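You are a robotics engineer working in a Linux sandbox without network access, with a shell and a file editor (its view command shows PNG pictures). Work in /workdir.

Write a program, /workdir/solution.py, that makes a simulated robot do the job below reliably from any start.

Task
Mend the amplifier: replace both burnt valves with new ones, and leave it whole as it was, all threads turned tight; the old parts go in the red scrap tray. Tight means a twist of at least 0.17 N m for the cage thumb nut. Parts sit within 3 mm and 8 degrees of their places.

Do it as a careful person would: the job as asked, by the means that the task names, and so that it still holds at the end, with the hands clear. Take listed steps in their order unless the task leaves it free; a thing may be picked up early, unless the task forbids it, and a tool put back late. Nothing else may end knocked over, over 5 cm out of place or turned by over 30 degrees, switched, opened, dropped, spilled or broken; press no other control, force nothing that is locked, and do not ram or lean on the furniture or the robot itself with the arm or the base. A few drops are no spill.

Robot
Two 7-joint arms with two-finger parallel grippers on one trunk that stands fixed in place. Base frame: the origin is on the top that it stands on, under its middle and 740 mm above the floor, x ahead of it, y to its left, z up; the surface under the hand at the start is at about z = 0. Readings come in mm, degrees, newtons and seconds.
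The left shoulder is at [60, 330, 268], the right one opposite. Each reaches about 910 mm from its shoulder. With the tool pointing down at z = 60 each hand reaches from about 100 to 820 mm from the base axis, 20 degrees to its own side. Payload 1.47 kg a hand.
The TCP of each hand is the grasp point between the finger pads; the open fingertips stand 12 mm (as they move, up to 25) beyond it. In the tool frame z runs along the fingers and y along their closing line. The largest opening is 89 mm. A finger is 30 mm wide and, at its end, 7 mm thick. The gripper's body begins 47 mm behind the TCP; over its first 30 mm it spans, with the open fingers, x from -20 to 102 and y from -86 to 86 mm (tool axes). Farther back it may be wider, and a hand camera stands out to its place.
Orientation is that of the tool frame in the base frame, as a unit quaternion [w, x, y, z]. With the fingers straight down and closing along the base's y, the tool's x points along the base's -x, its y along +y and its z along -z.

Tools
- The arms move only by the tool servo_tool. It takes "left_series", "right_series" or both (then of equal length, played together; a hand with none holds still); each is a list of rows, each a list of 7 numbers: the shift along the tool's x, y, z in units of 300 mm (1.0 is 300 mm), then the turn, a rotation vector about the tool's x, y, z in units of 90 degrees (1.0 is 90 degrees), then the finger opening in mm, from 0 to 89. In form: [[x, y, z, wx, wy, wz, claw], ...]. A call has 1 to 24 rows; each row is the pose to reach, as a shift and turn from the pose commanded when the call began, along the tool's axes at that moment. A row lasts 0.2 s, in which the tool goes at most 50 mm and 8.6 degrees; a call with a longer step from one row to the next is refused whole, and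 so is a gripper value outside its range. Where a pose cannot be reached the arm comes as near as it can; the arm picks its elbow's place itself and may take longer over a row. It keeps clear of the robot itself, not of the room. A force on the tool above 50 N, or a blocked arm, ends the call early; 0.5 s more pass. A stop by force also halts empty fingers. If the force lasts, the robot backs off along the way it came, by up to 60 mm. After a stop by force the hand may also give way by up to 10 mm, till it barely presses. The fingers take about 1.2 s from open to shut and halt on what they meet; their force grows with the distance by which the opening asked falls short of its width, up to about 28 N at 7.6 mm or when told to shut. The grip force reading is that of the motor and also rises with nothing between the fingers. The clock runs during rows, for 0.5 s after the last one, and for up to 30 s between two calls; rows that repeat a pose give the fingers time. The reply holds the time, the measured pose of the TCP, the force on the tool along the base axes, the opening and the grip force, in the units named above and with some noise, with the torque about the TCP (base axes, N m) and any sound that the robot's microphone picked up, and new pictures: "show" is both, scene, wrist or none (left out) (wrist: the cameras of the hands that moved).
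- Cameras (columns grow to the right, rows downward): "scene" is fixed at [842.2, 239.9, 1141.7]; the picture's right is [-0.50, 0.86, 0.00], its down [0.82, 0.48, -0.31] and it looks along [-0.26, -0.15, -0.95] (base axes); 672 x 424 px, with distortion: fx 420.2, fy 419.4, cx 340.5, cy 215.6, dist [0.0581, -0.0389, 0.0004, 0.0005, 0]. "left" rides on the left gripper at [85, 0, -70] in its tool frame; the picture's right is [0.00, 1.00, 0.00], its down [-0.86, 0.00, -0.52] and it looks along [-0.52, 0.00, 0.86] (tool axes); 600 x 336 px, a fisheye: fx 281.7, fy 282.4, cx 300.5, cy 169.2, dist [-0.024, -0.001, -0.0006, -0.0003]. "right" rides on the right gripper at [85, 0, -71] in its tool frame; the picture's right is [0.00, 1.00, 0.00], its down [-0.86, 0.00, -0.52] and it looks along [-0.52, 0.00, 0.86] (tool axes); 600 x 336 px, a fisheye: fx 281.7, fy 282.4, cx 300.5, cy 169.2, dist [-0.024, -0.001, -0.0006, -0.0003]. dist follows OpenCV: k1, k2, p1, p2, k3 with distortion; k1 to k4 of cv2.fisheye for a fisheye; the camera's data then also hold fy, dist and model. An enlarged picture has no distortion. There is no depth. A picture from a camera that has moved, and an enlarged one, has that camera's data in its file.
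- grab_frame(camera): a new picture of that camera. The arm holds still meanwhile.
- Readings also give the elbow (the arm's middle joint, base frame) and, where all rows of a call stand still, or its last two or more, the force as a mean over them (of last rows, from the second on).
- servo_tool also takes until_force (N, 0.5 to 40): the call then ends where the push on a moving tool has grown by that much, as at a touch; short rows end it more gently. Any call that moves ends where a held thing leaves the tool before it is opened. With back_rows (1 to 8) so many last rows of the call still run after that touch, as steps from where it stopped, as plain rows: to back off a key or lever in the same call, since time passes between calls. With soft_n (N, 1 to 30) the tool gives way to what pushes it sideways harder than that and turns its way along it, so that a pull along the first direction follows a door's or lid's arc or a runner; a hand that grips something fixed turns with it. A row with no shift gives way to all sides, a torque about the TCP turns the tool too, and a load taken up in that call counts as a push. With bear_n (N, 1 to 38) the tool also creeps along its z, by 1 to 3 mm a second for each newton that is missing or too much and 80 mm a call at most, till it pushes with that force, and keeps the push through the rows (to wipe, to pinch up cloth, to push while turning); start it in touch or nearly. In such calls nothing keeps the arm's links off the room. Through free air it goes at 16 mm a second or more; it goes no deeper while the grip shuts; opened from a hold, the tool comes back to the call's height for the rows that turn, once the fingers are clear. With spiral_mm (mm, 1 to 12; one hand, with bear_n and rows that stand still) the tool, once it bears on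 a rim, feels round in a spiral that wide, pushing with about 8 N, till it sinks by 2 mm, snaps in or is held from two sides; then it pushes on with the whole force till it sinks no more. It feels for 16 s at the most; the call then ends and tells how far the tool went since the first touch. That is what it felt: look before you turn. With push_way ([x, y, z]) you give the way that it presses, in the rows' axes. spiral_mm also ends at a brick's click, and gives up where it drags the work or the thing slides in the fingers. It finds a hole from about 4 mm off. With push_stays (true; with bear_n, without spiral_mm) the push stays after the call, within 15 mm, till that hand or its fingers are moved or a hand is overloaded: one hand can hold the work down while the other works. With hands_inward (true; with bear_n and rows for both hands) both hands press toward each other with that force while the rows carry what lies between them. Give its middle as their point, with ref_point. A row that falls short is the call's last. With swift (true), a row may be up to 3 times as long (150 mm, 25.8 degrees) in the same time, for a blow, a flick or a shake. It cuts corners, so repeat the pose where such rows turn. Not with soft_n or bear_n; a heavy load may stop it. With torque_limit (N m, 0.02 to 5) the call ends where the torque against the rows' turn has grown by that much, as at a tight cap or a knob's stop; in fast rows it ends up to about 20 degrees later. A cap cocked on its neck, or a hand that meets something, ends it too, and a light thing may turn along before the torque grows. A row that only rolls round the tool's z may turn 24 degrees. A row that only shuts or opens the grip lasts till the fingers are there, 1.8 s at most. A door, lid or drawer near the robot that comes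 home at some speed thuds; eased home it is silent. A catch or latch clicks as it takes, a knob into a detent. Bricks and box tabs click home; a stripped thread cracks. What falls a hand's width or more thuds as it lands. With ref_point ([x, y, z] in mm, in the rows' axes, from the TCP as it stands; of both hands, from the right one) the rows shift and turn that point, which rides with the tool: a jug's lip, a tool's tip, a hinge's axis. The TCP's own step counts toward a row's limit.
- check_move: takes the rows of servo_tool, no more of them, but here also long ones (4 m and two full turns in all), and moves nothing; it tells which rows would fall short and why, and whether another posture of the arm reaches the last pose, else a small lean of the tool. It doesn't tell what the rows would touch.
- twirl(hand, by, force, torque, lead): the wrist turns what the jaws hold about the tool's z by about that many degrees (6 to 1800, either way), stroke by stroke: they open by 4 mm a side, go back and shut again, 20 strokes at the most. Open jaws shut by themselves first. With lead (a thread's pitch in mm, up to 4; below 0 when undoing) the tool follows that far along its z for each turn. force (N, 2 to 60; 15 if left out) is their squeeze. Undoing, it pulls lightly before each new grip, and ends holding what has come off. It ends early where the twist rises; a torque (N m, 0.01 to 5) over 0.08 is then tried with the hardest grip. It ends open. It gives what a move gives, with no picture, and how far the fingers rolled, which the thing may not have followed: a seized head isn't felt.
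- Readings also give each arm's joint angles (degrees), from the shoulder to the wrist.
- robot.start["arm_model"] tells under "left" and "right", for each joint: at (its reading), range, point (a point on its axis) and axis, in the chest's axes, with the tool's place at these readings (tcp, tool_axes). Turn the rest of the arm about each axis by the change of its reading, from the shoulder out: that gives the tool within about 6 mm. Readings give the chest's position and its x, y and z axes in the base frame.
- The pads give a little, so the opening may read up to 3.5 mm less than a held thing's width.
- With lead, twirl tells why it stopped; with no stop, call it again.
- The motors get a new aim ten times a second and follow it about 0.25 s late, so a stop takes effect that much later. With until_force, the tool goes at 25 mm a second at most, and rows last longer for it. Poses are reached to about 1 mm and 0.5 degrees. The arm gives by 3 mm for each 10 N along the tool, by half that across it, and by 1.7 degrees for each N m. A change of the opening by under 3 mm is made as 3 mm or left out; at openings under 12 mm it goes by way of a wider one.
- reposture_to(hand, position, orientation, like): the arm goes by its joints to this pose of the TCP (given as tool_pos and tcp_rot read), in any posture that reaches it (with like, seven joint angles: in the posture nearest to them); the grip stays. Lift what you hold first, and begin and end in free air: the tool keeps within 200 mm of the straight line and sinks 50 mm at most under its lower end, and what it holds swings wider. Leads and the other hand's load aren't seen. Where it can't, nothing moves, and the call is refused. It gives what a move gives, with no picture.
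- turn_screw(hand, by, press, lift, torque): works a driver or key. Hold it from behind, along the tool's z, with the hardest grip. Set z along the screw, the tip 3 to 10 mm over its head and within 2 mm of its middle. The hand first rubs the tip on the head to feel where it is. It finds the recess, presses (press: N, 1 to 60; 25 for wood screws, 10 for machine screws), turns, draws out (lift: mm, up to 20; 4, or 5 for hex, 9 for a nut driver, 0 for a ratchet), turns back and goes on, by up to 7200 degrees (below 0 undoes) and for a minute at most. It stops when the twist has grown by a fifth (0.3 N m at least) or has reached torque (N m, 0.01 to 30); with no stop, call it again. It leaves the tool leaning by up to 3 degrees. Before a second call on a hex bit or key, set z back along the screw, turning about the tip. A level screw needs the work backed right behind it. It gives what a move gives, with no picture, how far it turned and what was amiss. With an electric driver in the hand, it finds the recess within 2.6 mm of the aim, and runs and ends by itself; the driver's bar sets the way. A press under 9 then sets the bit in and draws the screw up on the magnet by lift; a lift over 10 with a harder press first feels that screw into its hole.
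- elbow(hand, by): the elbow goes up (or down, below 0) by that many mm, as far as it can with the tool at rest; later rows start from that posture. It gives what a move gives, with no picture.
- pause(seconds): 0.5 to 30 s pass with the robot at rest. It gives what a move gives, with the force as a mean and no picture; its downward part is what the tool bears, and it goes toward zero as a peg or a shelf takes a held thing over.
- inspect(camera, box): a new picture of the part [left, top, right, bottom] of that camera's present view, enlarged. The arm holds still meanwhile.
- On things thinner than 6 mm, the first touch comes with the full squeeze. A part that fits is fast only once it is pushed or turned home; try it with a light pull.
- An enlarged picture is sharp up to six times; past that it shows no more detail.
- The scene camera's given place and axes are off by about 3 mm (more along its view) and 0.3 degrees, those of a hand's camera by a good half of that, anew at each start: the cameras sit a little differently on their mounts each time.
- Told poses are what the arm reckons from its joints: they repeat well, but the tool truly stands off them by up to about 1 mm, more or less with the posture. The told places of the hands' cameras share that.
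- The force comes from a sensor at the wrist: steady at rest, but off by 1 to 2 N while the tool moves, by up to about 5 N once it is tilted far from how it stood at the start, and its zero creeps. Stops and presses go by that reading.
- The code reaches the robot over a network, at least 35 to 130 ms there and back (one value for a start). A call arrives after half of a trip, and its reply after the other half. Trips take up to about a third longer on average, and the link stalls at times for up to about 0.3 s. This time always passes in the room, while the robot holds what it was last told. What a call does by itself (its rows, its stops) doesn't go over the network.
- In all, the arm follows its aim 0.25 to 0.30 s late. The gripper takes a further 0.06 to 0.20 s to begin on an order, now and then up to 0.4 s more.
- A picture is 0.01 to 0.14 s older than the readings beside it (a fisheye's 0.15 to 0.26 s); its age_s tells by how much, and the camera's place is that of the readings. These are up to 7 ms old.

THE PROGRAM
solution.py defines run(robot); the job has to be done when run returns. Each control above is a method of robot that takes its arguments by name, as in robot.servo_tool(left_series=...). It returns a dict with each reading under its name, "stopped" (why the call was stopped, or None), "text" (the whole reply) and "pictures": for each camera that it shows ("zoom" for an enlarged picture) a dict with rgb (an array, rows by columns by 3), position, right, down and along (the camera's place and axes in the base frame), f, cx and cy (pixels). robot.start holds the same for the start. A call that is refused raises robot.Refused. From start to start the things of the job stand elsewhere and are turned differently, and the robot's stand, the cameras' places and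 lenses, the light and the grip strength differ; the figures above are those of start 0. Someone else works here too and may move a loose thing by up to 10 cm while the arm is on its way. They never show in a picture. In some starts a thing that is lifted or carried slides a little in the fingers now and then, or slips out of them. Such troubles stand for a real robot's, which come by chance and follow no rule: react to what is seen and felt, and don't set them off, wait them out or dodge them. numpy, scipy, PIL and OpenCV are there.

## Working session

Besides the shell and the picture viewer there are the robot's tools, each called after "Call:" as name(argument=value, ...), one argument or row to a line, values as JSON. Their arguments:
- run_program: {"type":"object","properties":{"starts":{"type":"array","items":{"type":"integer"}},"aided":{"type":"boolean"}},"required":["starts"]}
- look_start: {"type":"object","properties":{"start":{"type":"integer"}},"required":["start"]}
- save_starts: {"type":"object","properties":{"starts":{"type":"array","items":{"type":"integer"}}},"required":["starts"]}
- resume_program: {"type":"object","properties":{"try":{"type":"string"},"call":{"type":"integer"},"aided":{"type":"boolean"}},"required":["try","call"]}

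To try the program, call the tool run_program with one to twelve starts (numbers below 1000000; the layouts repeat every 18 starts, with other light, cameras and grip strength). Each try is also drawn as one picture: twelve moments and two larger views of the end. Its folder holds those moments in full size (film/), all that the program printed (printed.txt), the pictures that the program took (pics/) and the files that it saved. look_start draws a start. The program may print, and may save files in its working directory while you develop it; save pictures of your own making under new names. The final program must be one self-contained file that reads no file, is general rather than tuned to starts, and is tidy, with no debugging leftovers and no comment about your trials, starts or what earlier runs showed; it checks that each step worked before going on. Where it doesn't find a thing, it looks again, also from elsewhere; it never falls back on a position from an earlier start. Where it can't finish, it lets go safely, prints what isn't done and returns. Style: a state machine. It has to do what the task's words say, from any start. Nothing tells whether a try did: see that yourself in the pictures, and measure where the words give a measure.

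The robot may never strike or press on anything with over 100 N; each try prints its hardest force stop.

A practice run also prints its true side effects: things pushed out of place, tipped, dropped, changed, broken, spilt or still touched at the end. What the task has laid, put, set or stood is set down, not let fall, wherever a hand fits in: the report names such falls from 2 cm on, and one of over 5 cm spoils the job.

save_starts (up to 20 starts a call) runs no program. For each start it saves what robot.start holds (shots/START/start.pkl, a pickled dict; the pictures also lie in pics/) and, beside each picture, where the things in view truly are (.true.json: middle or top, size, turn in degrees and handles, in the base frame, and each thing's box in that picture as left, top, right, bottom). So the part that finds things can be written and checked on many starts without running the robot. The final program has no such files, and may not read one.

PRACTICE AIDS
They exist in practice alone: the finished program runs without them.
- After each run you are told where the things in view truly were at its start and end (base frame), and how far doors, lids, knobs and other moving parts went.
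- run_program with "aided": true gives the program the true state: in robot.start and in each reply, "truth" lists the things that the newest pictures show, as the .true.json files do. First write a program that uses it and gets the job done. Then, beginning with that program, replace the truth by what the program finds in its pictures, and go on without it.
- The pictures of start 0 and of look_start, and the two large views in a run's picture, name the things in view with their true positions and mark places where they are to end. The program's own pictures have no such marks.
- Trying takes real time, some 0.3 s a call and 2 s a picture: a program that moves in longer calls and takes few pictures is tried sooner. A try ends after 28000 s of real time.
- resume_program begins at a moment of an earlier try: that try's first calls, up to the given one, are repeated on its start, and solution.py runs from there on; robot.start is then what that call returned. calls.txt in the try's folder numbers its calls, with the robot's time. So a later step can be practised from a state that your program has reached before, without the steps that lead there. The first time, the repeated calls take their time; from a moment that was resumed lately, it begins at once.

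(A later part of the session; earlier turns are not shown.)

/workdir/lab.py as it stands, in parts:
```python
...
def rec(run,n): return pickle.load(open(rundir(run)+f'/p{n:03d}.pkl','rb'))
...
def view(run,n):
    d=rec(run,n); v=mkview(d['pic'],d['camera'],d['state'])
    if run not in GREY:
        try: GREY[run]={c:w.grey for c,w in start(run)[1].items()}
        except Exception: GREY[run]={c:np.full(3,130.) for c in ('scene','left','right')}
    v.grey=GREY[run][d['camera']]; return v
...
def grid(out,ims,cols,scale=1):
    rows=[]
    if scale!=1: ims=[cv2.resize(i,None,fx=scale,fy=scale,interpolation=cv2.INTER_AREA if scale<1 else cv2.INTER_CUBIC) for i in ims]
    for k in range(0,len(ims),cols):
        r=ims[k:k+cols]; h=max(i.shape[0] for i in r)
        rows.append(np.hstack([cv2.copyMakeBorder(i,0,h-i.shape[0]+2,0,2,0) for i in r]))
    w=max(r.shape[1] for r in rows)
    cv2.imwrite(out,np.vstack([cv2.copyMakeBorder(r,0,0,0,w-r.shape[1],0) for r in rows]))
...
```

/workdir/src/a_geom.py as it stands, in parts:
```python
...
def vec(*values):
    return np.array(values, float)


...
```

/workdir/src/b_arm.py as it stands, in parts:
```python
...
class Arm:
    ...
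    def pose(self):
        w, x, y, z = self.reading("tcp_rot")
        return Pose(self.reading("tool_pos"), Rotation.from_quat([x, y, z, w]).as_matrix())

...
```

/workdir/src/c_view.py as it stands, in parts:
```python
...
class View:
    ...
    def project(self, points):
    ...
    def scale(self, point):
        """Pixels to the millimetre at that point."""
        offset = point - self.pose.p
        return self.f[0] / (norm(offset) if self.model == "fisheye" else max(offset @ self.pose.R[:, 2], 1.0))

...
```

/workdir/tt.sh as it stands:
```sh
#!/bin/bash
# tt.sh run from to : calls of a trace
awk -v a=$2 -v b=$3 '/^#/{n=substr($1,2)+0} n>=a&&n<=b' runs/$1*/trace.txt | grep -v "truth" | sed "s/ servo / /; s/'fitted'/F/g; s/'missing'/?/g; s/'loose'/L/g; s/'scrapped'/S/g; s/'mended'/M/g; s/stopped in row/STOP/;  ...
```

```bash
cd /workdir; sed -n 1,19p src/f_things.py; sed -n 38,67p src/f_things.py; sed -n 77,135p src/f_things.py; ./tt.sh 029_start118 384 415 200 | grep -v "^#.* [lr]\[" | cut -c1-170
```

```text
# ---------------------------------------------------------------- the things of the job
# The amplifier's frame lies on the table under the middle of the cage, x along it, the arrows toward -y.

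DECK, SOCKET_TOP, STUD_TOP, TRANSFORMER_TOP = 50.0, 54.0, 153.0, 110.0
CAGE_HEIGHT, NUT_HEIGHT, BLOCK_HEIGHT, TRAY_FLOOR = 92.5, 12.0, 23.0, 3.0
POST_X, SOCKET_X, HOLE_X = 68.0, 26.0, 37.0
CAGE_TOP = DECK + CAGE_HEIGHT


def cage_pattern(floor):
    top = floor + CAGE_HEIGHT
    return [(spots(both(0, 16, 32, 48), (-17, 0, 17), top) + spots(both(79), both(21), top), "red", 3),
            (spots(both(100, 115), (-15, 0, 15), top) + spots(both(0, 35, 70), both(42), top), "red", -2)]


def on_leaflet(*places):
    return [(across, -96 + 136 * z / 265, z) for across, z in places]


def nut_pattern(floor):
    top = floor + NUT_HEIGHT
    return [(ring(8, 8, top), "yellow", 1), (ring(24, 12, top), "yellow", -1)]


def amplifier_boxes(pose):
    boxes = [box(pose, both(180), (-75, 75), (0, DECK)), box(pose, both(70), (-89, -75), (12, 38))]
    for side in (-1, 1):
        boxes += [box(pose, (side * 109, side * 169), (9, 39), (DECK, TRANSFORMER_TOP)),
                  box(pose, (side * 113, side * 165), (-14, 62), (DECK, 104)),
                  box(pose, (side * 132, side * 158), (-61, -35), (DECK, 100)),
                  box(pose, (side * POST_X - 5, side * POST_X + 5), both(5), (DECK, STUD_TOP))]
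    return boxes


def cage_box(pose):
    """The cage's frame lies in the middle of its lower rim."""
    return box(pose, both(84), both(26), (0, CAGE_HEIGHT))


def tray_boxes(pose):
    return [box(pose, both(75), both(100), (0, TRAY_FLOOR))] + [
        wall for side in (-1, 1) for wall in (box(pose, (side * 71, side * 75), both(100), (0, 30)),
                                              box(pose, both(75), (side * 96, side * 100), (0, 30)))]


def block_boxes(pose):
    return [box(pose, both(75), both(35), (0, BLOCK_HEIGHT))]


        rows.append(oblong_edge(-84, 84, -26, 26, CAGE_TOP))
    else:
        rows += [round_edge(vec(x, 0, SOCKET_TOP), 15, 0, 20) for x in both(SOCKET_X)]
    return lambda eye: np.vstack(rows)


def socket_outline(eye):
    holes = [round_edge(8.73 * level(22.5 + 45 * k), 1.4, 1, 8) for k in range(8)]
    keyed = round_edge(np.zeros(3), 4.3, 1, 32)
    return np.vstack(holes + [keyed[keyed[:, 0] < 3.8], round_edge(np.zeros(3), 14.3, 0, 24)])


def nut_outline(eye):
    """The nut's frame lies in the middle of its lower face."""
    top = np.vstack([round_edge(EZ * NUT_HEIGHT, 11.7, 0, 64), round_edge(EZ * NUT_HEIGHT, 3.3, 0, 24)])
    sides = lathe_edges([(0, 11.8), (NUT_HEIGHT, 11.8)], eye)
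    return np.vstack([top, sides[sides[:, 2] < NUT_HEIGHT - 0.1]])


def stud_outline(eye):
    """The stud's frame is that of a nut that sits on it."""
    top = STUD_TOP - CAGE_TOP
    sides = lathe_edges([(0, 3), (top - 1.5, 3), (top, 2)], eye, 0, 0.6)
    return np.vstack([round_edge(EZ * top, 2, 0, 24), sides[(sides[:, 2] > 1) & (sides[:, 2] < top - 0.1)]])


def post_outline(eye):
    """The stud with the pillar under it, which shows while the cage is off."""
    pillar = lathe_edges([(-70, 4.6), (-4, 4.6)], eye, 0, 3.0)
    return np.vstack([stud_outline(eye), pillar[np.abs(pillar[:, 5]) > 0.5]])


def cage_outline(eye):
    holes = [round_edge(vec(x, 0, CAGE_HEIGHT), 3.7, 0, 24) for x in both(POST_X)]
    return np.vstack(holes + [oblong_edge(-84, 84, -26, 26, CAGE_HEIGHT, 0, 3)])


def block_outline(eye):
    return np.vstack([oblong_edge(-75, 75, -35, 35, BLOCK_HEIGHT, -1, 4)]
                     + [round_edge(vec(x, 0, BLOCK_HEIGHT), 10.5, 1, 16) for x in both(HOLE_X)])


def tray_outline(eye):
    return oblong_edge(-75, 75, -100, 100, 30, 0, 10)


# A valve's frame lies in its middle, z toward its top, x toward its stripe.
VALVE_TIP, VALVE_BASE, VALVE_TOP = -44.0, -20.0, 44.0
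LYING_HEIGHT, STANDING_HEIGHT, SEATED_HEIGHT = 15.3, 54.0, 84.0
# Heights on a valve, how far to either side, the tint and its weight.
VALVE_TINTS = [((-26, -20, -14), 10, "black", 3), ((-38,), 1, "dark", 1), ((2, 10, 18), 6, "dark", 1),
               ((10, 18, 36), 8, "black", -1), ((-56, -62), 4, "dark", -1)]


def valve_outline(eye):
    toward = unit(eye * (1, 1, 0))
    base = lathe_edges([(-30.2, 15.8), (-10.5, 15.8)], eye, 1)
    glass = lathe_edges([(-7, 14.3), (29, 14.3), (39, 12.2), (40.7, 12.1), (44.6, 6)], eye, 0, 2.0)
    rings = np.vstack([round_edge(EZ * z, r, 0, 40) for z, r in ((-10, 15.2), (27, 12.5), (40.7, 12.0))])
== fit_nut (call 385) real 1772s ['held', L, M, S, S, M, M]
!! SETBACK fit_nut
== recover (call 386) real 1777s [?, L, M, S, S, M, M]
== survey (call 388) real 1782s [?, L, M, S, S, M, M]
#393 t=713.8 (1r) inspe right
#396 t=718.2 (1r) inspe left
#398 t=721.0 (1r) inspe left
#399 t=721.0 (1r) grab_ scene
     fit furnish <lambda> sup 0.73 seen 1.00 moved [2.5, -5.3, 0.0] 0.3deg -> [498.5,75.7,0.0] yaw 68.3 z[0.0,-0.0,1.0]
     fit furnish <lambda> sup 0.86 seen 1.00 moved [0.6, -1.7, -0.0] 0.4deg -> [496.6,79.3,-0.0] yaw 68.4 z[0.0,-0.0,1.0]
     fit furnish <lambda> sup 0.72 seen 1.00 moved [1.3, 1.6, 0.0] 0.3deg -> [497.3,82.6,0.0] yaw 68.3 z[0.0,-0.0,1.0]
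     fit furnish <lambda> sup 0.86 seen 1.00 moved [-0.5, 1.1, -0.0] 0.5deg -> [495.5,82.1,-0.0] yaw 68.5 z[-0.0,0.0,1.0]
     fit furnish <lambda> sup 0.23 seen 0.72 moved [-4.0, 0.8, 0.0] 1.1deg -> [498.0,-566.2,0.0] yaw -64.9 z[0.0,0.0,1.0]
     fit furnish <lambda> sup 0.43 seen 0.91 moved [-0.4, 3.7, 0.0] 1.4deg -> [501.6,-563.3,0.0] yaw -64.6 z[-0.0,0.0,1.0]
     fit furnish <lambda> sup 0.08 seen 0.23 moved [-0.8, 4.0, 0.0] 0.4deg -> [501.2,-563.0,0.0] yaw -66.4 z[-0.0,0.0,1.0]
     fit furnish <lambda> sup 0.44 seen 1.00 moved [-5.3, -4.4, 0.0] 2.1deg -> [496.7,-571.4,0.0] yaw -68.1 z[-0.0,-0.0,1.0]
     fit furnish <lambda> sup 0.73 seen 1.00 moved [1.9, -4.2, 0.0] 0.1deg -> [498.5,75.6,0.0] yaw 68.3 z[0.0,-0.0,1.0]
     fit furnish <lambda> sup 0.86 seen 1.00 moved [0.0, -0.7, 0.0] 0.2deg -> [496.6,79.2,0.0] yaw 68.4 z[0.0,-0.0,1.0]
     fit furnish <lambda> sup 0.71 seen 1.00 moved [0.9, 2.8, -0.0] 0.1deg -> [497.4,82.7,-0.0] yaw 68.3 z[0.0,-0.0,1.0]
     fit furnish <lambda> sup 0.88 seen 1.00 moved [-1.0, 2.3, -0.0] 0.3deg -> [495.6,82.1,-0.0] yaw 68.5 z[-0.0,-0.0,1.0]
     fit furnish tray_outline sup 0.86 seen 1.00 moved [1.9, -8.5, -0.0] 0.8deg -> [521.9,417.5,-0.0] yaw 82.8 z[0.0,0.0,1.0]
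     fit furnish tray_outline sup 0.96 seen 1.00 moved [1.4, -4.9, 0.0] 0.1deg -> [521.4,421.1,0.0] yaw 82.1 z[0.0,-0.0,1.0]
     fit furnish tray_outline sup 0.80 seen 1.00 moved [2.6, 5.4, 0.0] 0.1deg -> [522.6,431.4,0.0] yaw 82.1 z[0.0,-0.0,1.0]
     fit furnish tray_outline sup 0.83 seen 1.00 moved [-1.6, 2.7, 0.0] 0.2deg -> [518.4,428.7,0.0] yaw 82.2 z[0.0,-0.0,1.0]
     fit furnish tray_outline sup 0.59 seen 1.00 moved [0.0, -3.5, -0.0] 0.7deg -> [454.0,452.5,-0.0] yaw 178.7 z[0.0,-0.0,1.0]
     fit furnish tray_outline sup 0.64 seen 0.76 moved [0.8, -7.1, -0.0] 1.8deg -> [454.8,448.9,-0.0] yaw 179.8 z[0.0,0.0,1.0]
     fit furnish tray_outline sup 0.47 seen 1.00 moved [-4.0, 3.3, 0.0] 2.0deg -> [450.0,459.3,0.0] yaw 180.0 z[-0.0,0.0,1.0]
     fit furnish tray_outline sup 0.51 seen 1.00 moved [-3.6, 0.1, 0.0] 1.8deg -> [450.4,456.1,0.0] yaw 179.8 z[0.0,0.0,1.0]
     fit furnish tray_outline sup 0.86 seen 1.00 moved [0.4, -7.3, -0.0] 0.9deg -> [522.1,417.6,-0.0] yaw 83.1 z[0.0,-0.0,1.0]
     fit furnish tray_outline sup 0.97 seen 1.00 moved [-0.4, -3.8, -0.0] 0.1deg -> [521.3,421.1,-0.0] yaw 82.1 z[-0.0,-0.0,1.0]
     fit furnish tray_outline sup 0.79 seen 1.00 moved [1.0, 6.5, -0.0] 0.1deg -> [522.6,431.4,-0.0] yaw 82.1 z[-0.0,-0.0,1.0]
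     fit furnish tray_outline sup 0.83 seen 1.00 moved [-3.2, 3.8, -0.0] 0.0deg -> [518.5,428.7,-0.0] yaw 82.2 z[0.0,-0.0,1.0]
     fit furnish block_outline sup 1.00 seen 1.00 moved [1.7, -3.7, 0.0] 0.8deg -> [599.7,-243.7,0.0] yaw 82.8 z[0.0,-0.0,1.0]
     fit furnish block_outline sup 0.98 seen 1.00 moved [0.8, -0.8, 0.0] 1.4deg -> [598.8,-240.8,0.0] yaw 83.4 z[0.0,-0.0,1.0]
     fit furnish block_outline sup 0.96 seen 1.00 moved [1.4, 0.6, 0.0] 1.3deg -> [599.4,-239.4,0.0] yaw 83.3 z[0.0,-0.0,1.0]
     fit furnish block_outline sup 1.00 seen 1.00 moved [0.7, 4.6, -0.0] 0.7deg -> [598.7,-235.4,-0.0] yaw 82.7 z[-0.0,-0.0,1.0]
     fit furnish block_outline sup 0.39 seen 1.00 moved [10.4, 2.7, -0.0] 3.1deg -> [389.4,476.7,-0.0] yaw 82.9 z[-0.0,-0.0,1.0]
     fit furnish block_outline sup 0.51 seen 0.87 moved [5.2, -6.0, 0.0] 1.8deg -> [384.2,468.0,0.0] yaw 87.8 z[-0.0,0.0,1.0]
     fit furnish block_outline sup 0.49 seen 1.00 moved [4.4, 4.4, -0.0] 2.4deg -> [383.4,478.4,-0.0] yaw 88.4 z[0.0,-0.0,1.0]
     fit furnish block_outline sup 0.51 seen 1.00 moved [1.3, 4.2, -0.0] 1.6deg -> [380.3,478.2,-0.0] yaw 87.6 z[-0.0,-0.0,1.0]
     fit furnish block_outline sup 1.00 seen 1.00 moved [1.0, -3.5, 0.0] 0.0deg -> [599.7,-243.6,0.0] yaw 82.9 z[0.0,-0.0,1.0]
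     fit furnish block_outline sup 0.98 seen 1.00 moved [-0.0, -0.8, 0.0] 0.7deg -> [598.8,-240.9,0.0] yaw 83.5 z[0.0,-0.0,1.0]
     fit furnish block_outline sup 0.96 seen 1.00 moved [0.5, 0.7, -0.0] 0.5deg -> [599.3,-239.4,-0.0] yaw 83.3 z[0.0,-0.0,1.0]
     fit furnish block_outline sup 1.00 seen 1.00 moved [-0.1, 4.7, 0.0] 0.2deg -> [598.7,-235.4,0.0] yaw 82.7 z[0.0,-0.0,1.0]
== search_seats (call 399) real 1813s [?, L, M, S, S, M, M]
== search_near (call 399) real 1813s [?, L, M, S, S, M, M]
#401 t=726.7 (1r) inspe left
#403 t=729.5 (1r) inspe left
      likely nut [[413, 106, 0], [560, 115, 50], [500, -14, 50]]
#405 t=732.9 (1r) inspe left
#407 t=736.3 (1r) inspe left
     fit see_loose nut_outline sup 0.38 seen 1.00 moved [1.3, 4.6, -0.0] 0.0deg -> [414.5,111.0,-0.0] yaw -0.0 z[-0.0,-0.0,1.0]
#409 t=739.0 (1r) inspe left
#411 t=741.6 (1r) inspe left
     fit see_loose nut_outline sup 0.42 seen 1.00 moved [12.8, -8.8, -0.0] 0.0deg -> [573.0,106.5,50.0] yaw 0.0 z[-0.0,-0.0,1.0]
#413 t=744.1 (1r) inspe left
#415 t=746.7 (1r) inspe left
     fit see_loose nut_outline sup 0.21 seen 1.00 moved [3.0, 6.3, -0.0] 0.0deg -> [503.2,-7.3,50.0] yaw 0.0 z[-0.0,-0.0,1.0]
== search_table (call 415) real 1866s [?, L, M, S, S, M, M]
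```

```bash
cd /workdir; cat src/d_fit.py
```

```text
# ---------------------------------------------------------------- fitting outlines to pictures
# An outline is a table with a row for each edge point: place (3), tangent (3), outward way (3) and shade,
# which is 1 where the inner side is the darker one, -1 where it is the lighter one and 0 where either may be.

def edge_rows(places, tangents, outward, shade):
    rows = np.empty((len(places), 10))
    rows[:, :3], rows[:, 3:6], rows[:, 6:9], rows[:, 9] = places, tangents, outward, shade
    return rows


def straight_edge(a, b, outward, shade=0, count=12):
    share = (np.arange(count)[:, None] + 0.5) / count
    a, b = np.asarray(a, float), np.asarray(b, float)
    return edge_rows(a + share * (b - a), unit(b - a), outward, shade)


def round_edge(centre, radius, shade=0, count=48):
    a = np.arange(count) * 2 * math.pi / count
    radial = np.column_stack([np.cos(a), np.sin(a), np.zeros(count)])
    return edge_rows(centre + radius * radial, np.cross(EZ, radial), radial, shade)


def oblong_edge(x0, x1, y0, y1, z, shade=0, spacing=6.0):
    corners = [vec(x0, y0, z), vec(x1, y0, z), vec(x1, y1, z), vec(x0, y1, z)]
    return np.vstack([straight_edge(a, b, np.cross(unit(b - a), EZ), shade, max(4, int(norm(b - a) / spacing)))
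                      for a, b in zip(corners, corners[1:] + corners[:1])])


def lathe_edges(profile, eye, shade=0, spacing=1.5):
    """The silhouette of a convex turned body, given by (height, radius) pairs, seen from the eye."""
    side, reach = math.atan2(eye[1], eye[0]), math.hypot(eye[0], eye[1])
    rows, limits = [], [0.0 if eye[2] > profile[0][0] else math.pi]
    for (z0, r0), (z1, r1) in zip(profile, profile[1:]):
        cosine = (r0 + (r1 - r0) * (eye[2] - z0) / (z1 - z0)) / max(reach, 1e-6)
        limits.append(math.acos(np.clip(cosine, -1, 1)))
        if abs(cosine) < 1:
            for a in (side + limits[-1], side - limits[-1]):
                radial = vec(math.cos(a), math.sin(a), 0)
                rows.append(straight_edge(radial * r0 + EZ * z0, radial * r1 + EZ * z1,
                                          unit(radial * (z1 - z0) - EZ * (r1 - r0)), shade,
                                          max(1, int(math.hypot(z1 - z0, r1 - r0) / spacing))))
    limits.append(0.0 if eye[2] < profile[-1][0] else math.pi)
    for (z, r), below, above in zip(profile, limits, limits[1:]):
        rim = round_edge(EZ * z, r, shade, max(8, int(2 * math.pi * r / spacing)))
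        off = np.arccos(np.clip(rim[:, 6:8] @ vec(math.cos(side), math.sin(side)), -1, 1))
        rim[:, 6:9] = rim[:, :3] - EZ * (profile[0][0] + profile[-1][0]) / 2
        rows.append(rim[(off > min(below, above)) & (off < max(below, above))])
    return np.vstack(rows)


class Fit:
    """A fitted pose; support is the share of the outline in view that lies on an edge."""

    def __init__(self, pose, support, seen):
        self.pose, self.support, self.seen = pose, support, seen


def crossings(view, outline, pose, screens):
    """An outline's points in sight: their places, pixels, outward ways in the picture and shades; and how many it has."""
    rows = outline(pose.inverse()(view.pose.p))
    total = len(rows)
    rows = rows[view.sees(pose(rows[:, :3]) + 4 * unit(view.pose.p - pose.p), screens)[1]]
    places = pose(rows[:, :3])
    uv = view.project(places)
    across = (view.project(places + 0.1 * rows[:, 3:6] @ pose.R.T) - uv)[:, ::-1] * [1, -1]
    across /= np.linalg.norm(across, axis=1, keepdims=True) + 1e-12
    across *= np.sign(np.sum(across * (view.project(places + 0.1 * rows[:, 6:9] @ pose.R.T) - uv), 1, keepdims=True))
    return places, uv, across, rows[:, 9], total


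def edge_layers(view, point, reach, faint=0.05):
    """For 16 ways, and then for 8 of either shade: how strong an edge runs across it within that reach of each pixel."""
    scale = view.scale(point)
    blur = max(0.8, 0.35 * scale)
    image = view.softened(blur).mean(-1)
    gx, gy = (cv2.Sobel(image, -1, *order) * blur / 4 for order in ((1, 0), (0, 1)))
    size = np.hypot(gx, gy) + 1e-6
    disc = cv2.getStructuringElement(cv2.MORPH_ELLIPSE, (2 * max(1, round(reach * scale)) + 1,) * 2)
    layers = [cv2.dilate(size / (size + faint) * ramp((gx * math.cos(a) + gy * math.sin(a)) / size, 0.85, 0.96), disc)
              for a in np.arange(16) * math.pi / 8]
    return np.array(layers + [np.maximum(layers[k], layers[k + 8]) for k in range(8)])


def scan_outline(views, outline, poses, shifts, reach, screens):
    """How well the outline lies on edges for each pose moved by each shift."""
    sums, counts = np.zeros((len(poses), len(shifts))), np.zeros((len(poses), 1))
    for view in views:
        layers = edge_layers(view, poses[0].p, reach)
        for k, pose in enumerate(poses):
            places, uv, across, shade, total = crossings(view, outline, pose, screens)
            way = np.rint(np.arctan2(across[:, 1], across[:, 0]) * 8 / math.pi).astype(int)
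            layer = np.where(shade == 0, 16 + way % 8, (way + 8 * (shade < 0)) % 16)
            slopes = np.stack([view.project(places + axis) - uv for axis in (EX, EY, EZ)])
            u, v = np.moveaxis(np.clip(uv + np.tensordot(shifts, slopes, 1) + 0.5, 0, view.size - 1).astype(int), -1, 0)
            sums[k] += layers[layer, v, u].sum(1) + 0.25 * (total - len(uv))
            counts[k] += total
    return sums / counts


def edge_profiles(views, outline, pose, frame, reach, screens):
    """Edge strength across each outline point, and how each moves with shifts along and turns about the frame's axes."""
    steps = np.linspace(-reach, reach, 61)
    strengths, slopes, total = [], [], 0
    for view in views:
        places, uv, across, shade, count = crossings(view, outline, pose, screens)
        total += count
        if not len(uv):
            continue
        along, shade = across[:, ::-1] * [1, -1], shade[:, None]
        scale = view.scale(pose.p)
        blur = max(0.9, scale * reach / 30)
        image = view.softened(blur)
        spots = uv[:, None] + across[:, None] * (steps * scale)[:, None]
        slope = sum(sample(image, spots + (blur * across + k * along)[:, None])
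                    - sample(image, spots + (k * along - blur * across)[:, None]) for k in (-2, 0, 2)) / 3
        either = np.linalg.norm(slope, axis=-1) / math.sqrt(3)
        strength = np.where(shade == 0, either, np.maximum(0, slope.mean(-1) * shade))
        strengths.append(strength * view.within(spots))
        motions = [np.broadcast_to(axis, places.shape) for axis in frame.R.T]
        motions += [np.cross(axis, places - frame.p) * math.radians(1) for axis in frame.R.T]
        slopes.append(np.column_stack([np.sum((view.project(places + 0.1 * m) - uv) * across, 1) * 10 / scale
                                       for m in motions]))
    if not strengths:
        return steps, np.zeros((0, 61)), np.zeros((0, 6)), total
    return steps, np.vstack(strengths), np.vstack(slopes), total


def fit_outline(views, outline, pose, slack, screens=(), frame=None, faint=0.05, fine=0.5):
    """Moves a pose until its outline lies on the pictures' edges.

    slack is how far off the pose may be: shifts along and turns about its own axes or the frame's, 0 for what is known."""
    slack, screens, frame = np.array(slack, float), list(screens), frame or pose
    body = frame.inverse() * pose
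    random, moved = np.random.default_rng(0), np.zeros(6)
    fine = max(fine, 1.5 / max(view.scale(pose.p) for view in views))
    reach = max(1.5 * slack[:3].max(), 2 * fine)
    while True:
        steps, strength, J, total = edge_profiles(views, outline, frame * body, frame, reach, screens)
        if len(J) < 12:
            return Fit(pose, 0.0, 0.0)
        worth = strength / (strength + faint)
        spread = slack * min(1.0, reach / (1.5 * slack[:3].max()))
        mean, root = np.zeros(6), np.diag(spread * 0.6)
        for _ in range(10):
            trials = mean + random.standard_normal((500, 6)) @ root.T
            trials[0] = mean
            cells = np.clip(np.rint((trials @ J.T) / reach * 30 + 30).astype(int), 0, 60)
            merit = worth[np.arange(len(J)), cells].mean(1)
            merit -= 0.01 * np.sum(((moved + trials) / np.maximum(slack, 1e-6)) ** 2, 1)
            best = trials[np.argsort(-merit)[:40]]
            root = np.linalg.cholesky(np.cov(best.T) * 1.2 + 0.1 * root @ root.T + 1e-14 * np.eye(6))
            mean = best.mean(0)
        moved += mean
        frame = frame * Pose(mean[:3], from_rotvec(mean[3:]))
        if reach <= 3 * fine:
            break
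        reach = max(reach / 2.5, 3 * fine)
    free = slack > 0
    for _ in range(3):
        steps, strength, J, total = edge_profiles(views, outline, frame * body, frame, 2 * fine, screens)
        if len(J) < 12:
            return Fit(pose, 0.0, 0.0)
        peaks = np.argmax(strength * np.exp(-0.5 * (steps / (2 * fine)) ** 2), 1)
        peak, offset = strength[np.arange(len(J)), peaks], steps[peaks]
        prior, change = np.diag((0.3 * fine / slack[free]) ** 2), np.zeros(free.sum())
        for _ in range(8):
            error = offset - J[:, free] @ change
            weight = (peak / (peak + faint)) ** 2 / (1 + (error / (0.5 * fine)) ** 2) ** 2
            normal = J[:, free].T @ (weight[:, None] * J[:, free]) + prior
            change = np.linalg.solve(normal, J[:, free].T @ (weight * offset) - prior @ moved[free])
        step = np.zeros(6)
        step[free] = change
        moved += step
        frame = frame * Pose(step[:3], from_rotvec(step[3:]))
    return Fit(frame * body, float(np.mean((peak > 0.6 * faint) & (np.abs(error) < fine))), len(J) / total)


def seek_outline(views, outline, pose, reach, twist, grain):
    """Where, within that reach and twist of a level pose, the outline lies best on edges, to about the grain."""
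    poses = [pose * flat_pose(0, 0, yaw) for yaw in np.arange(-twist, twist + 1, 2)]
    shifts = np.array(spots(*[np.arange(-reach, reach + grain / 2, grain)] * 2, 0))
    merits = scan_outline(views, outline, poses, shifts, grain, ())
    k, j = np.unravel_index(merits.argmax(), merits.shape)
    return poses[k].moved(shifts[j])


def mount_error(views, outline, pose, height):
    """How far a hand's camera sits off its told place, from a level outline at that height seen from several sides."""
    rows, places = [np.hstack([np.zeros((3, 2)), 0.05 * np.eye(3)])], [np.zeros(3)]
    for view in views:
        fit = fit_outline([view], outline, seek_outline([view], outline, pose, 12, 0, 1.0), [3, 3, 5, 0, 0, 3])
        if fit.support < 0.45:
            return None
        ray = fit.pose(EZ * height) - view.pose.p
        rows.append(np.hstack([np.eye(2), np.outer(ray[:2] / ray[2], view.tool.R[2]) - view.tool.R[:2]]))
        places.append((view.pose.p + ray * (pose.p[2] + height - view.pose.p[2]) / ray[2])[:2])
    error = np.linalg.lstsq(np.vstack(rows), np.concatenate(places), rcond=None)[0][2:]
    return error if norm(error) < 12 else None
```

```bash
cd /workdir; cat > t42.py <<'EOF'
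from lab import *
run='029_start118'
ims=[]
for n in (405,407,537,539):
    v=view(run,n); c=v.project(vec(412,107,10)[None])[0].astype(int); s=int(v.scale(vec(412,107,10))*35)
    im=v.rgb[max(0,c[1]-s):c[1]+s,max(0,c[0]-s):c[0]+s,::-1]; ims.append(cv2.resize(im,(300,300))); print(v.pose.p.round(), v.scale(vec(412,107,10)))
grid('v/a.png',ims,4)
print([t for t in rec(run,407)['state']['truth'] if 'nut' in t['name']])
EOF
python3 t42.py; ./tt.sh 029_start118 384 387 260
```

```text
[426. 169. 240.] 3.4570429750924694
[452.  57. 240.] 3.452877021689992
[475.  94. 240.] 3.4396020678945223
[364.  69. 240.] 3.455546787270838
[{'name': 'cage thumb nut', 'centre': [397.0, 245.0, 6.0], 'size': [25.0, 25.0, 12.0], 'yaw': 172.0, 'tilt': 0, 'foot_top_z': [0.0, 12.0]}, {'name': 'cage thumb nut', 'centre': [412.0, 107.0, 12.0], 'size': [25.0, 25.0, 12.0], 'yaw': 136.0, 'tilt': 90, 'foot_top_z': [-5.0, 28.0]}]
#384 t=701.3 (3r) l[1] [385.7,175.6,27.1] F[0.0,-0.7,0.0] T[0.1,0.01,-0.02] op 24.7/28.2 j[138,-12,-116,-17]
#385 t=702.5 (4r) l[3] [385.9,175.7,67.6] F[0.0,-0.5,-1.1] T[0.07,-0.02,-0.02] op 24.7/28.0 j[134,10,-106,-47]
== fit_nut (call 385) real 1772s ['held', L, M, S, S, M, M]
#386 t=704.2 (5r) l[9] [445.7,160.9,180.0] F[-0.1,-0.7,-0.5] T[0.09,-0.02,-0.02] op 11.8/0.0 j[132,17,-112,-34] heard: thud STOP 5 : the held thing left the tool; the commanded pose is now the measured one
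!! SETBACK fit_nut
== recover (call 386) real 1777s [?, L, M, S, S, M, M]
#387 t=705.7 (3r) l[2] [445.5,161.0,179.8] F[0.2,-0.5,-0.4] T[0.08,0.01,-0.02] op 19.8/0.1 j[132,17,-112,-35]
```

View /workdir/v/a.png

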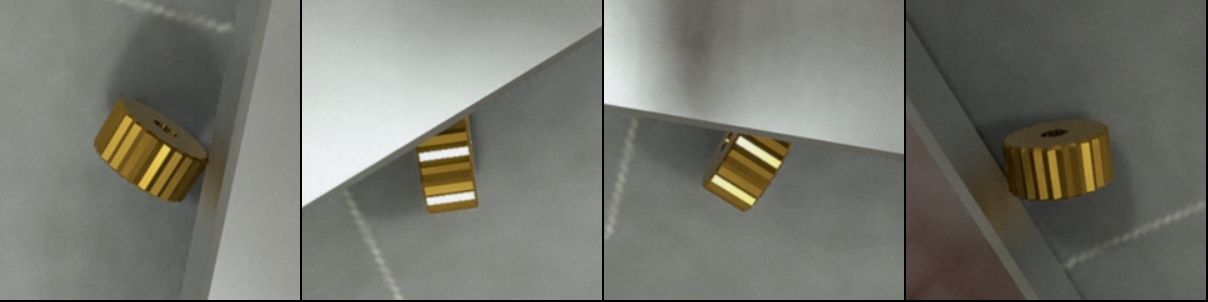

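```bash
cd /workdir; cp -r src old/src_ctx8; sed -n 135,230p src/f_things.py; cat src/e_plan.py | sed -n 1,40p
```

```text
    rings = np.vstack([round_edge(EZ * z, r, 0, 40) for z, r in ((-10, 15.2), (27, 12.5), (40.7, 12.0))])
    rows = [base[(base[:, 2] < -10.6) | (base[:, 6:9] @ toward > -4)], glass[glass[:, 2] > -6.9],
            rings[rings[:, 6:9] @ toward > 0.3]]
    if eye[2] > VALVE_TOP + 0.3 * math.hypot(eye[0], eye[1]):
        rows.append(round_edge(EZ * 44.6, 6, 0, 24))
    if eye[2] < 0.5 * math.hypot(eye[0], eye[1]):
        spigot = lathe_edges([(-43.7, 3.4), (-40, 3.9)], eye, 1, 1.0)
        rows.append(spigot[spigot[:, 2] < -40.5])
    return np.vstack(rows)


def resting_valve(slope, floor):
    """A valve on a floor, its base over the origin, its axis along x and raised by the slope, its own x upward."""
    R = axes_from(turn(EY, -slope) @ EX, EZ)
    rise = math.sin(math.radians(slope))
    height = max(16 * math.cos(math.radians(slope)) + 10 * max(rise, 0), 24 * rise + 4)
    return Pose(EZ * (floor + height) - R[:, 2] * VALVE_BASE, R)


def base_pattern(floor):
    """The black base of a valve that rests on that floor."""
    return [(ring(4, 4, floor + 18) + ring(10, 8, floor + 18), "black", 2), (ring(30, 12, floor + 18), "black", -1)]


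def valve_colours(views, pose, heights, half_width, screens=()):
    """The colours that show across a valve at these heights."""
    colours = []
    for view in views:
        side = unit(np.cross(pose.R[:, 2], view.pose.p - pose.p))
        points = pose(np.outer(heights, EZ))[:, None] + np.outer(np.linspace(-half_width, half_width, 5), side)
        uv, seen = view.sees(points, screens)
        colours.append(sample(view.colours(1.2, pose.p), uv[seen]))
    return np.vstack(colours)


def valve_likeness(views, pose, screens):
    """How well the tints on a fitted valve suit it, from -1 to 1."""
    total = 0.0
    for heights, half_width, tint, weight in VALVE_TINTS:
        matches = 2 * tint_of(valve_colours(views, pose, heights, half_width, screens), tint) - 1
        total += weight * matches.sum() / max(len(matches), 1)
    return total / sum(abs(weight) for *_, weight in VALVE_TINTS)


def looks_burnt(views, pose):
    """Whether a valve's glass is brown."""
    r, g, b = valve_colours(views, pose, (0, 6, 12, 18, 24), 10).T + 0.03
    return bool(np.count_nonzero((r - b) / g > 0.3) > 0.55 * len(g))


def fit_loose_valve(views, near, screens):
    """The pose of a valve that lies or leans, clear of the screens, with its base about over that point; or None."""
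    poses = [flat_pose(near[0], near[1], yaw) * resting_valve(slope, near[2])
             for slope, step in ((-2, 8), (20, 10), (38, 12), (54, 15)) for yaw in range(0, 360, step)]
    shifts = np.array(spots(np.arange(-15, 16, 2.5), np.arange(-15, 16, 2.5), 0))
    spine = np.outer((-28, -12, 0, 15, 30), EZ)
    merits = scan_outline(views, valve_outline, poses, shifts, 1.5, screens)
    merits -= distance_to(screens, np.array([pose(spine) for pose in poses])[:, None] + shifts[:, None]).min(-1) < 0
    guesses, results = [], []
    for k in np.argsort(-merits.max(1)):
        if len(guesses) < 6 and all(angle_between(poses[k].R[:, 2], other.R[:, 2]) > 22 for other in guesses):
            guesses.append(poses[k].moved(shifts[merits[k].argmax()]))
    for guess in guesses:
        fit = fit_outline(views, valve_outline, guess, [3, 3, 3, 7, 7, 0], screens)
        if fit.support > 0.52 and fit.seen > 0.35 and distance_to(screens, fit.pose(spine)).min() > 5:
            results.append((fit.support + 0.4 * valve_likeness(views, fit.pose, screens), fit.pose))
    merit, pose = max(results, key=lambda result: result[0], default=(0, None))
    return pose if merit > 0.55 else None


def stripe_turned(views, pose, screens=()):
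    """The valve's pose with its x toward the stripe, and how clearly the stripe shows."""
    angles = np.arange(0, 360, 2)
    radial = np.array([level(angle) for angle in angles])
    heights = np.r_[np.arange(-28, -11, 2), np.arange(-6, 25, 3)]
    points = pose(radial[:, None] * np.where(heights < -10, 16.2, 15.0)[:, None] + np.outer(heights, EZ))
    found, looked = np.zeros(len(angles)), np.full(len(angles), 4.0)
    for view in views:
        uv, seen = view.sees(points, screens)
        facing = ramp(radial @ unit(pose.inverse()(view.pose.p) * (1, 1, 0)), 0.25, 0.5)[:, None] * seen
        found += (tint_of(sample(view.colours(0.3, pose.p), uv), "yellow") * facing).sum(1)
        looked += facing.sum(1)
    share = found / looked
    inner, outer = (ndimage.uniform_filter1d(share, width, mode="wrap") for width in (7, 21))
    peak = int(np.argmax(inner - outer))
    near = np.arange(peak - 7, peak + 8)
    weights = np.maximum(share[near % len(angles)] - 0.3 * inner[peak], 1e-6)
    return pose * flat_pose(0, 0, 2 * np.average(near, weights=weights)), 1.5 * (inner - outer)[peak]


# ---------------------------------------------------------------- finding things by their colours
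# A pattern is a list of (points, tint, weight): where on a thing that tint shows, or, with a weight below 0, does not.

def tint_of(colours, tint):
    """How well colours, in units of the table's grey, match a tint: 0 to 1."""
    r, g, b = np.moveaxis(colours + 0.03, -1, 0)
    light, warm, cool = (r + g + b) / 3, r / g, b / g
    if tint == "red":
        return ramp(warm, 1.3, 1.55) * ramp(cool, 0.7, 0.85)
    if tint == "wood":
        return ramp(-cool, -0.93, -0.85) * ramp(-warm, -1.45, -1.3) * ramp(light, 0.6, 0.9)
    if tint == "yellow":
        return ramp(-cool, -0.75, -0.55) * ramp(warm, 0.95, 1.08) * ramp(-warm, -1.7, -1.45)
    if tint == "dark":
        return ramp(-light, -0.8, -0.45) * ramp(-warm, -1.5, -1.3) * ramp(warm, 0.6, 0.75)
    if tint == "black":
        return ramp(-light, -0.75, -0.3) * ramp(-warm, -1.3, -1.15) * ramp(warm, 0.75, 0.88) * ramp(cool, 0.72, 0.88)
    neutral = ramp(-np.hypot(warm - 1, cool - 1), -0.16, -0.09)
    return neutral * ramp(light, 0.5, 0.65) * (ramp(-light, -1.6, -1.35) if tint == "table" else 1)


def spots(xs, ys, z):
    return [(x, y, z) for x in xs for y in ys]


def ring(radius, count, z):
    return [(*(radius * level(k * 360 / count))[:2], z) for k in range(count)]


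def both(*values):
    return [*values, *(-v for v in values)]


class Plan:
    """Pictures laid out on level planes over a part of the table."""

    def __init__(self, views, centre, half, step, hidden=()):
        self.step, self.centre, self.layers = step, vec(centre[0], centre[1], 0), {}
        self.half = np.ceil(np.broadcast_to(half, 2) / step).astype(int)
        self.pictures = [(view, view.colours(0.4 * step, self.centre), view.mask(hidden)) for view in views]
```

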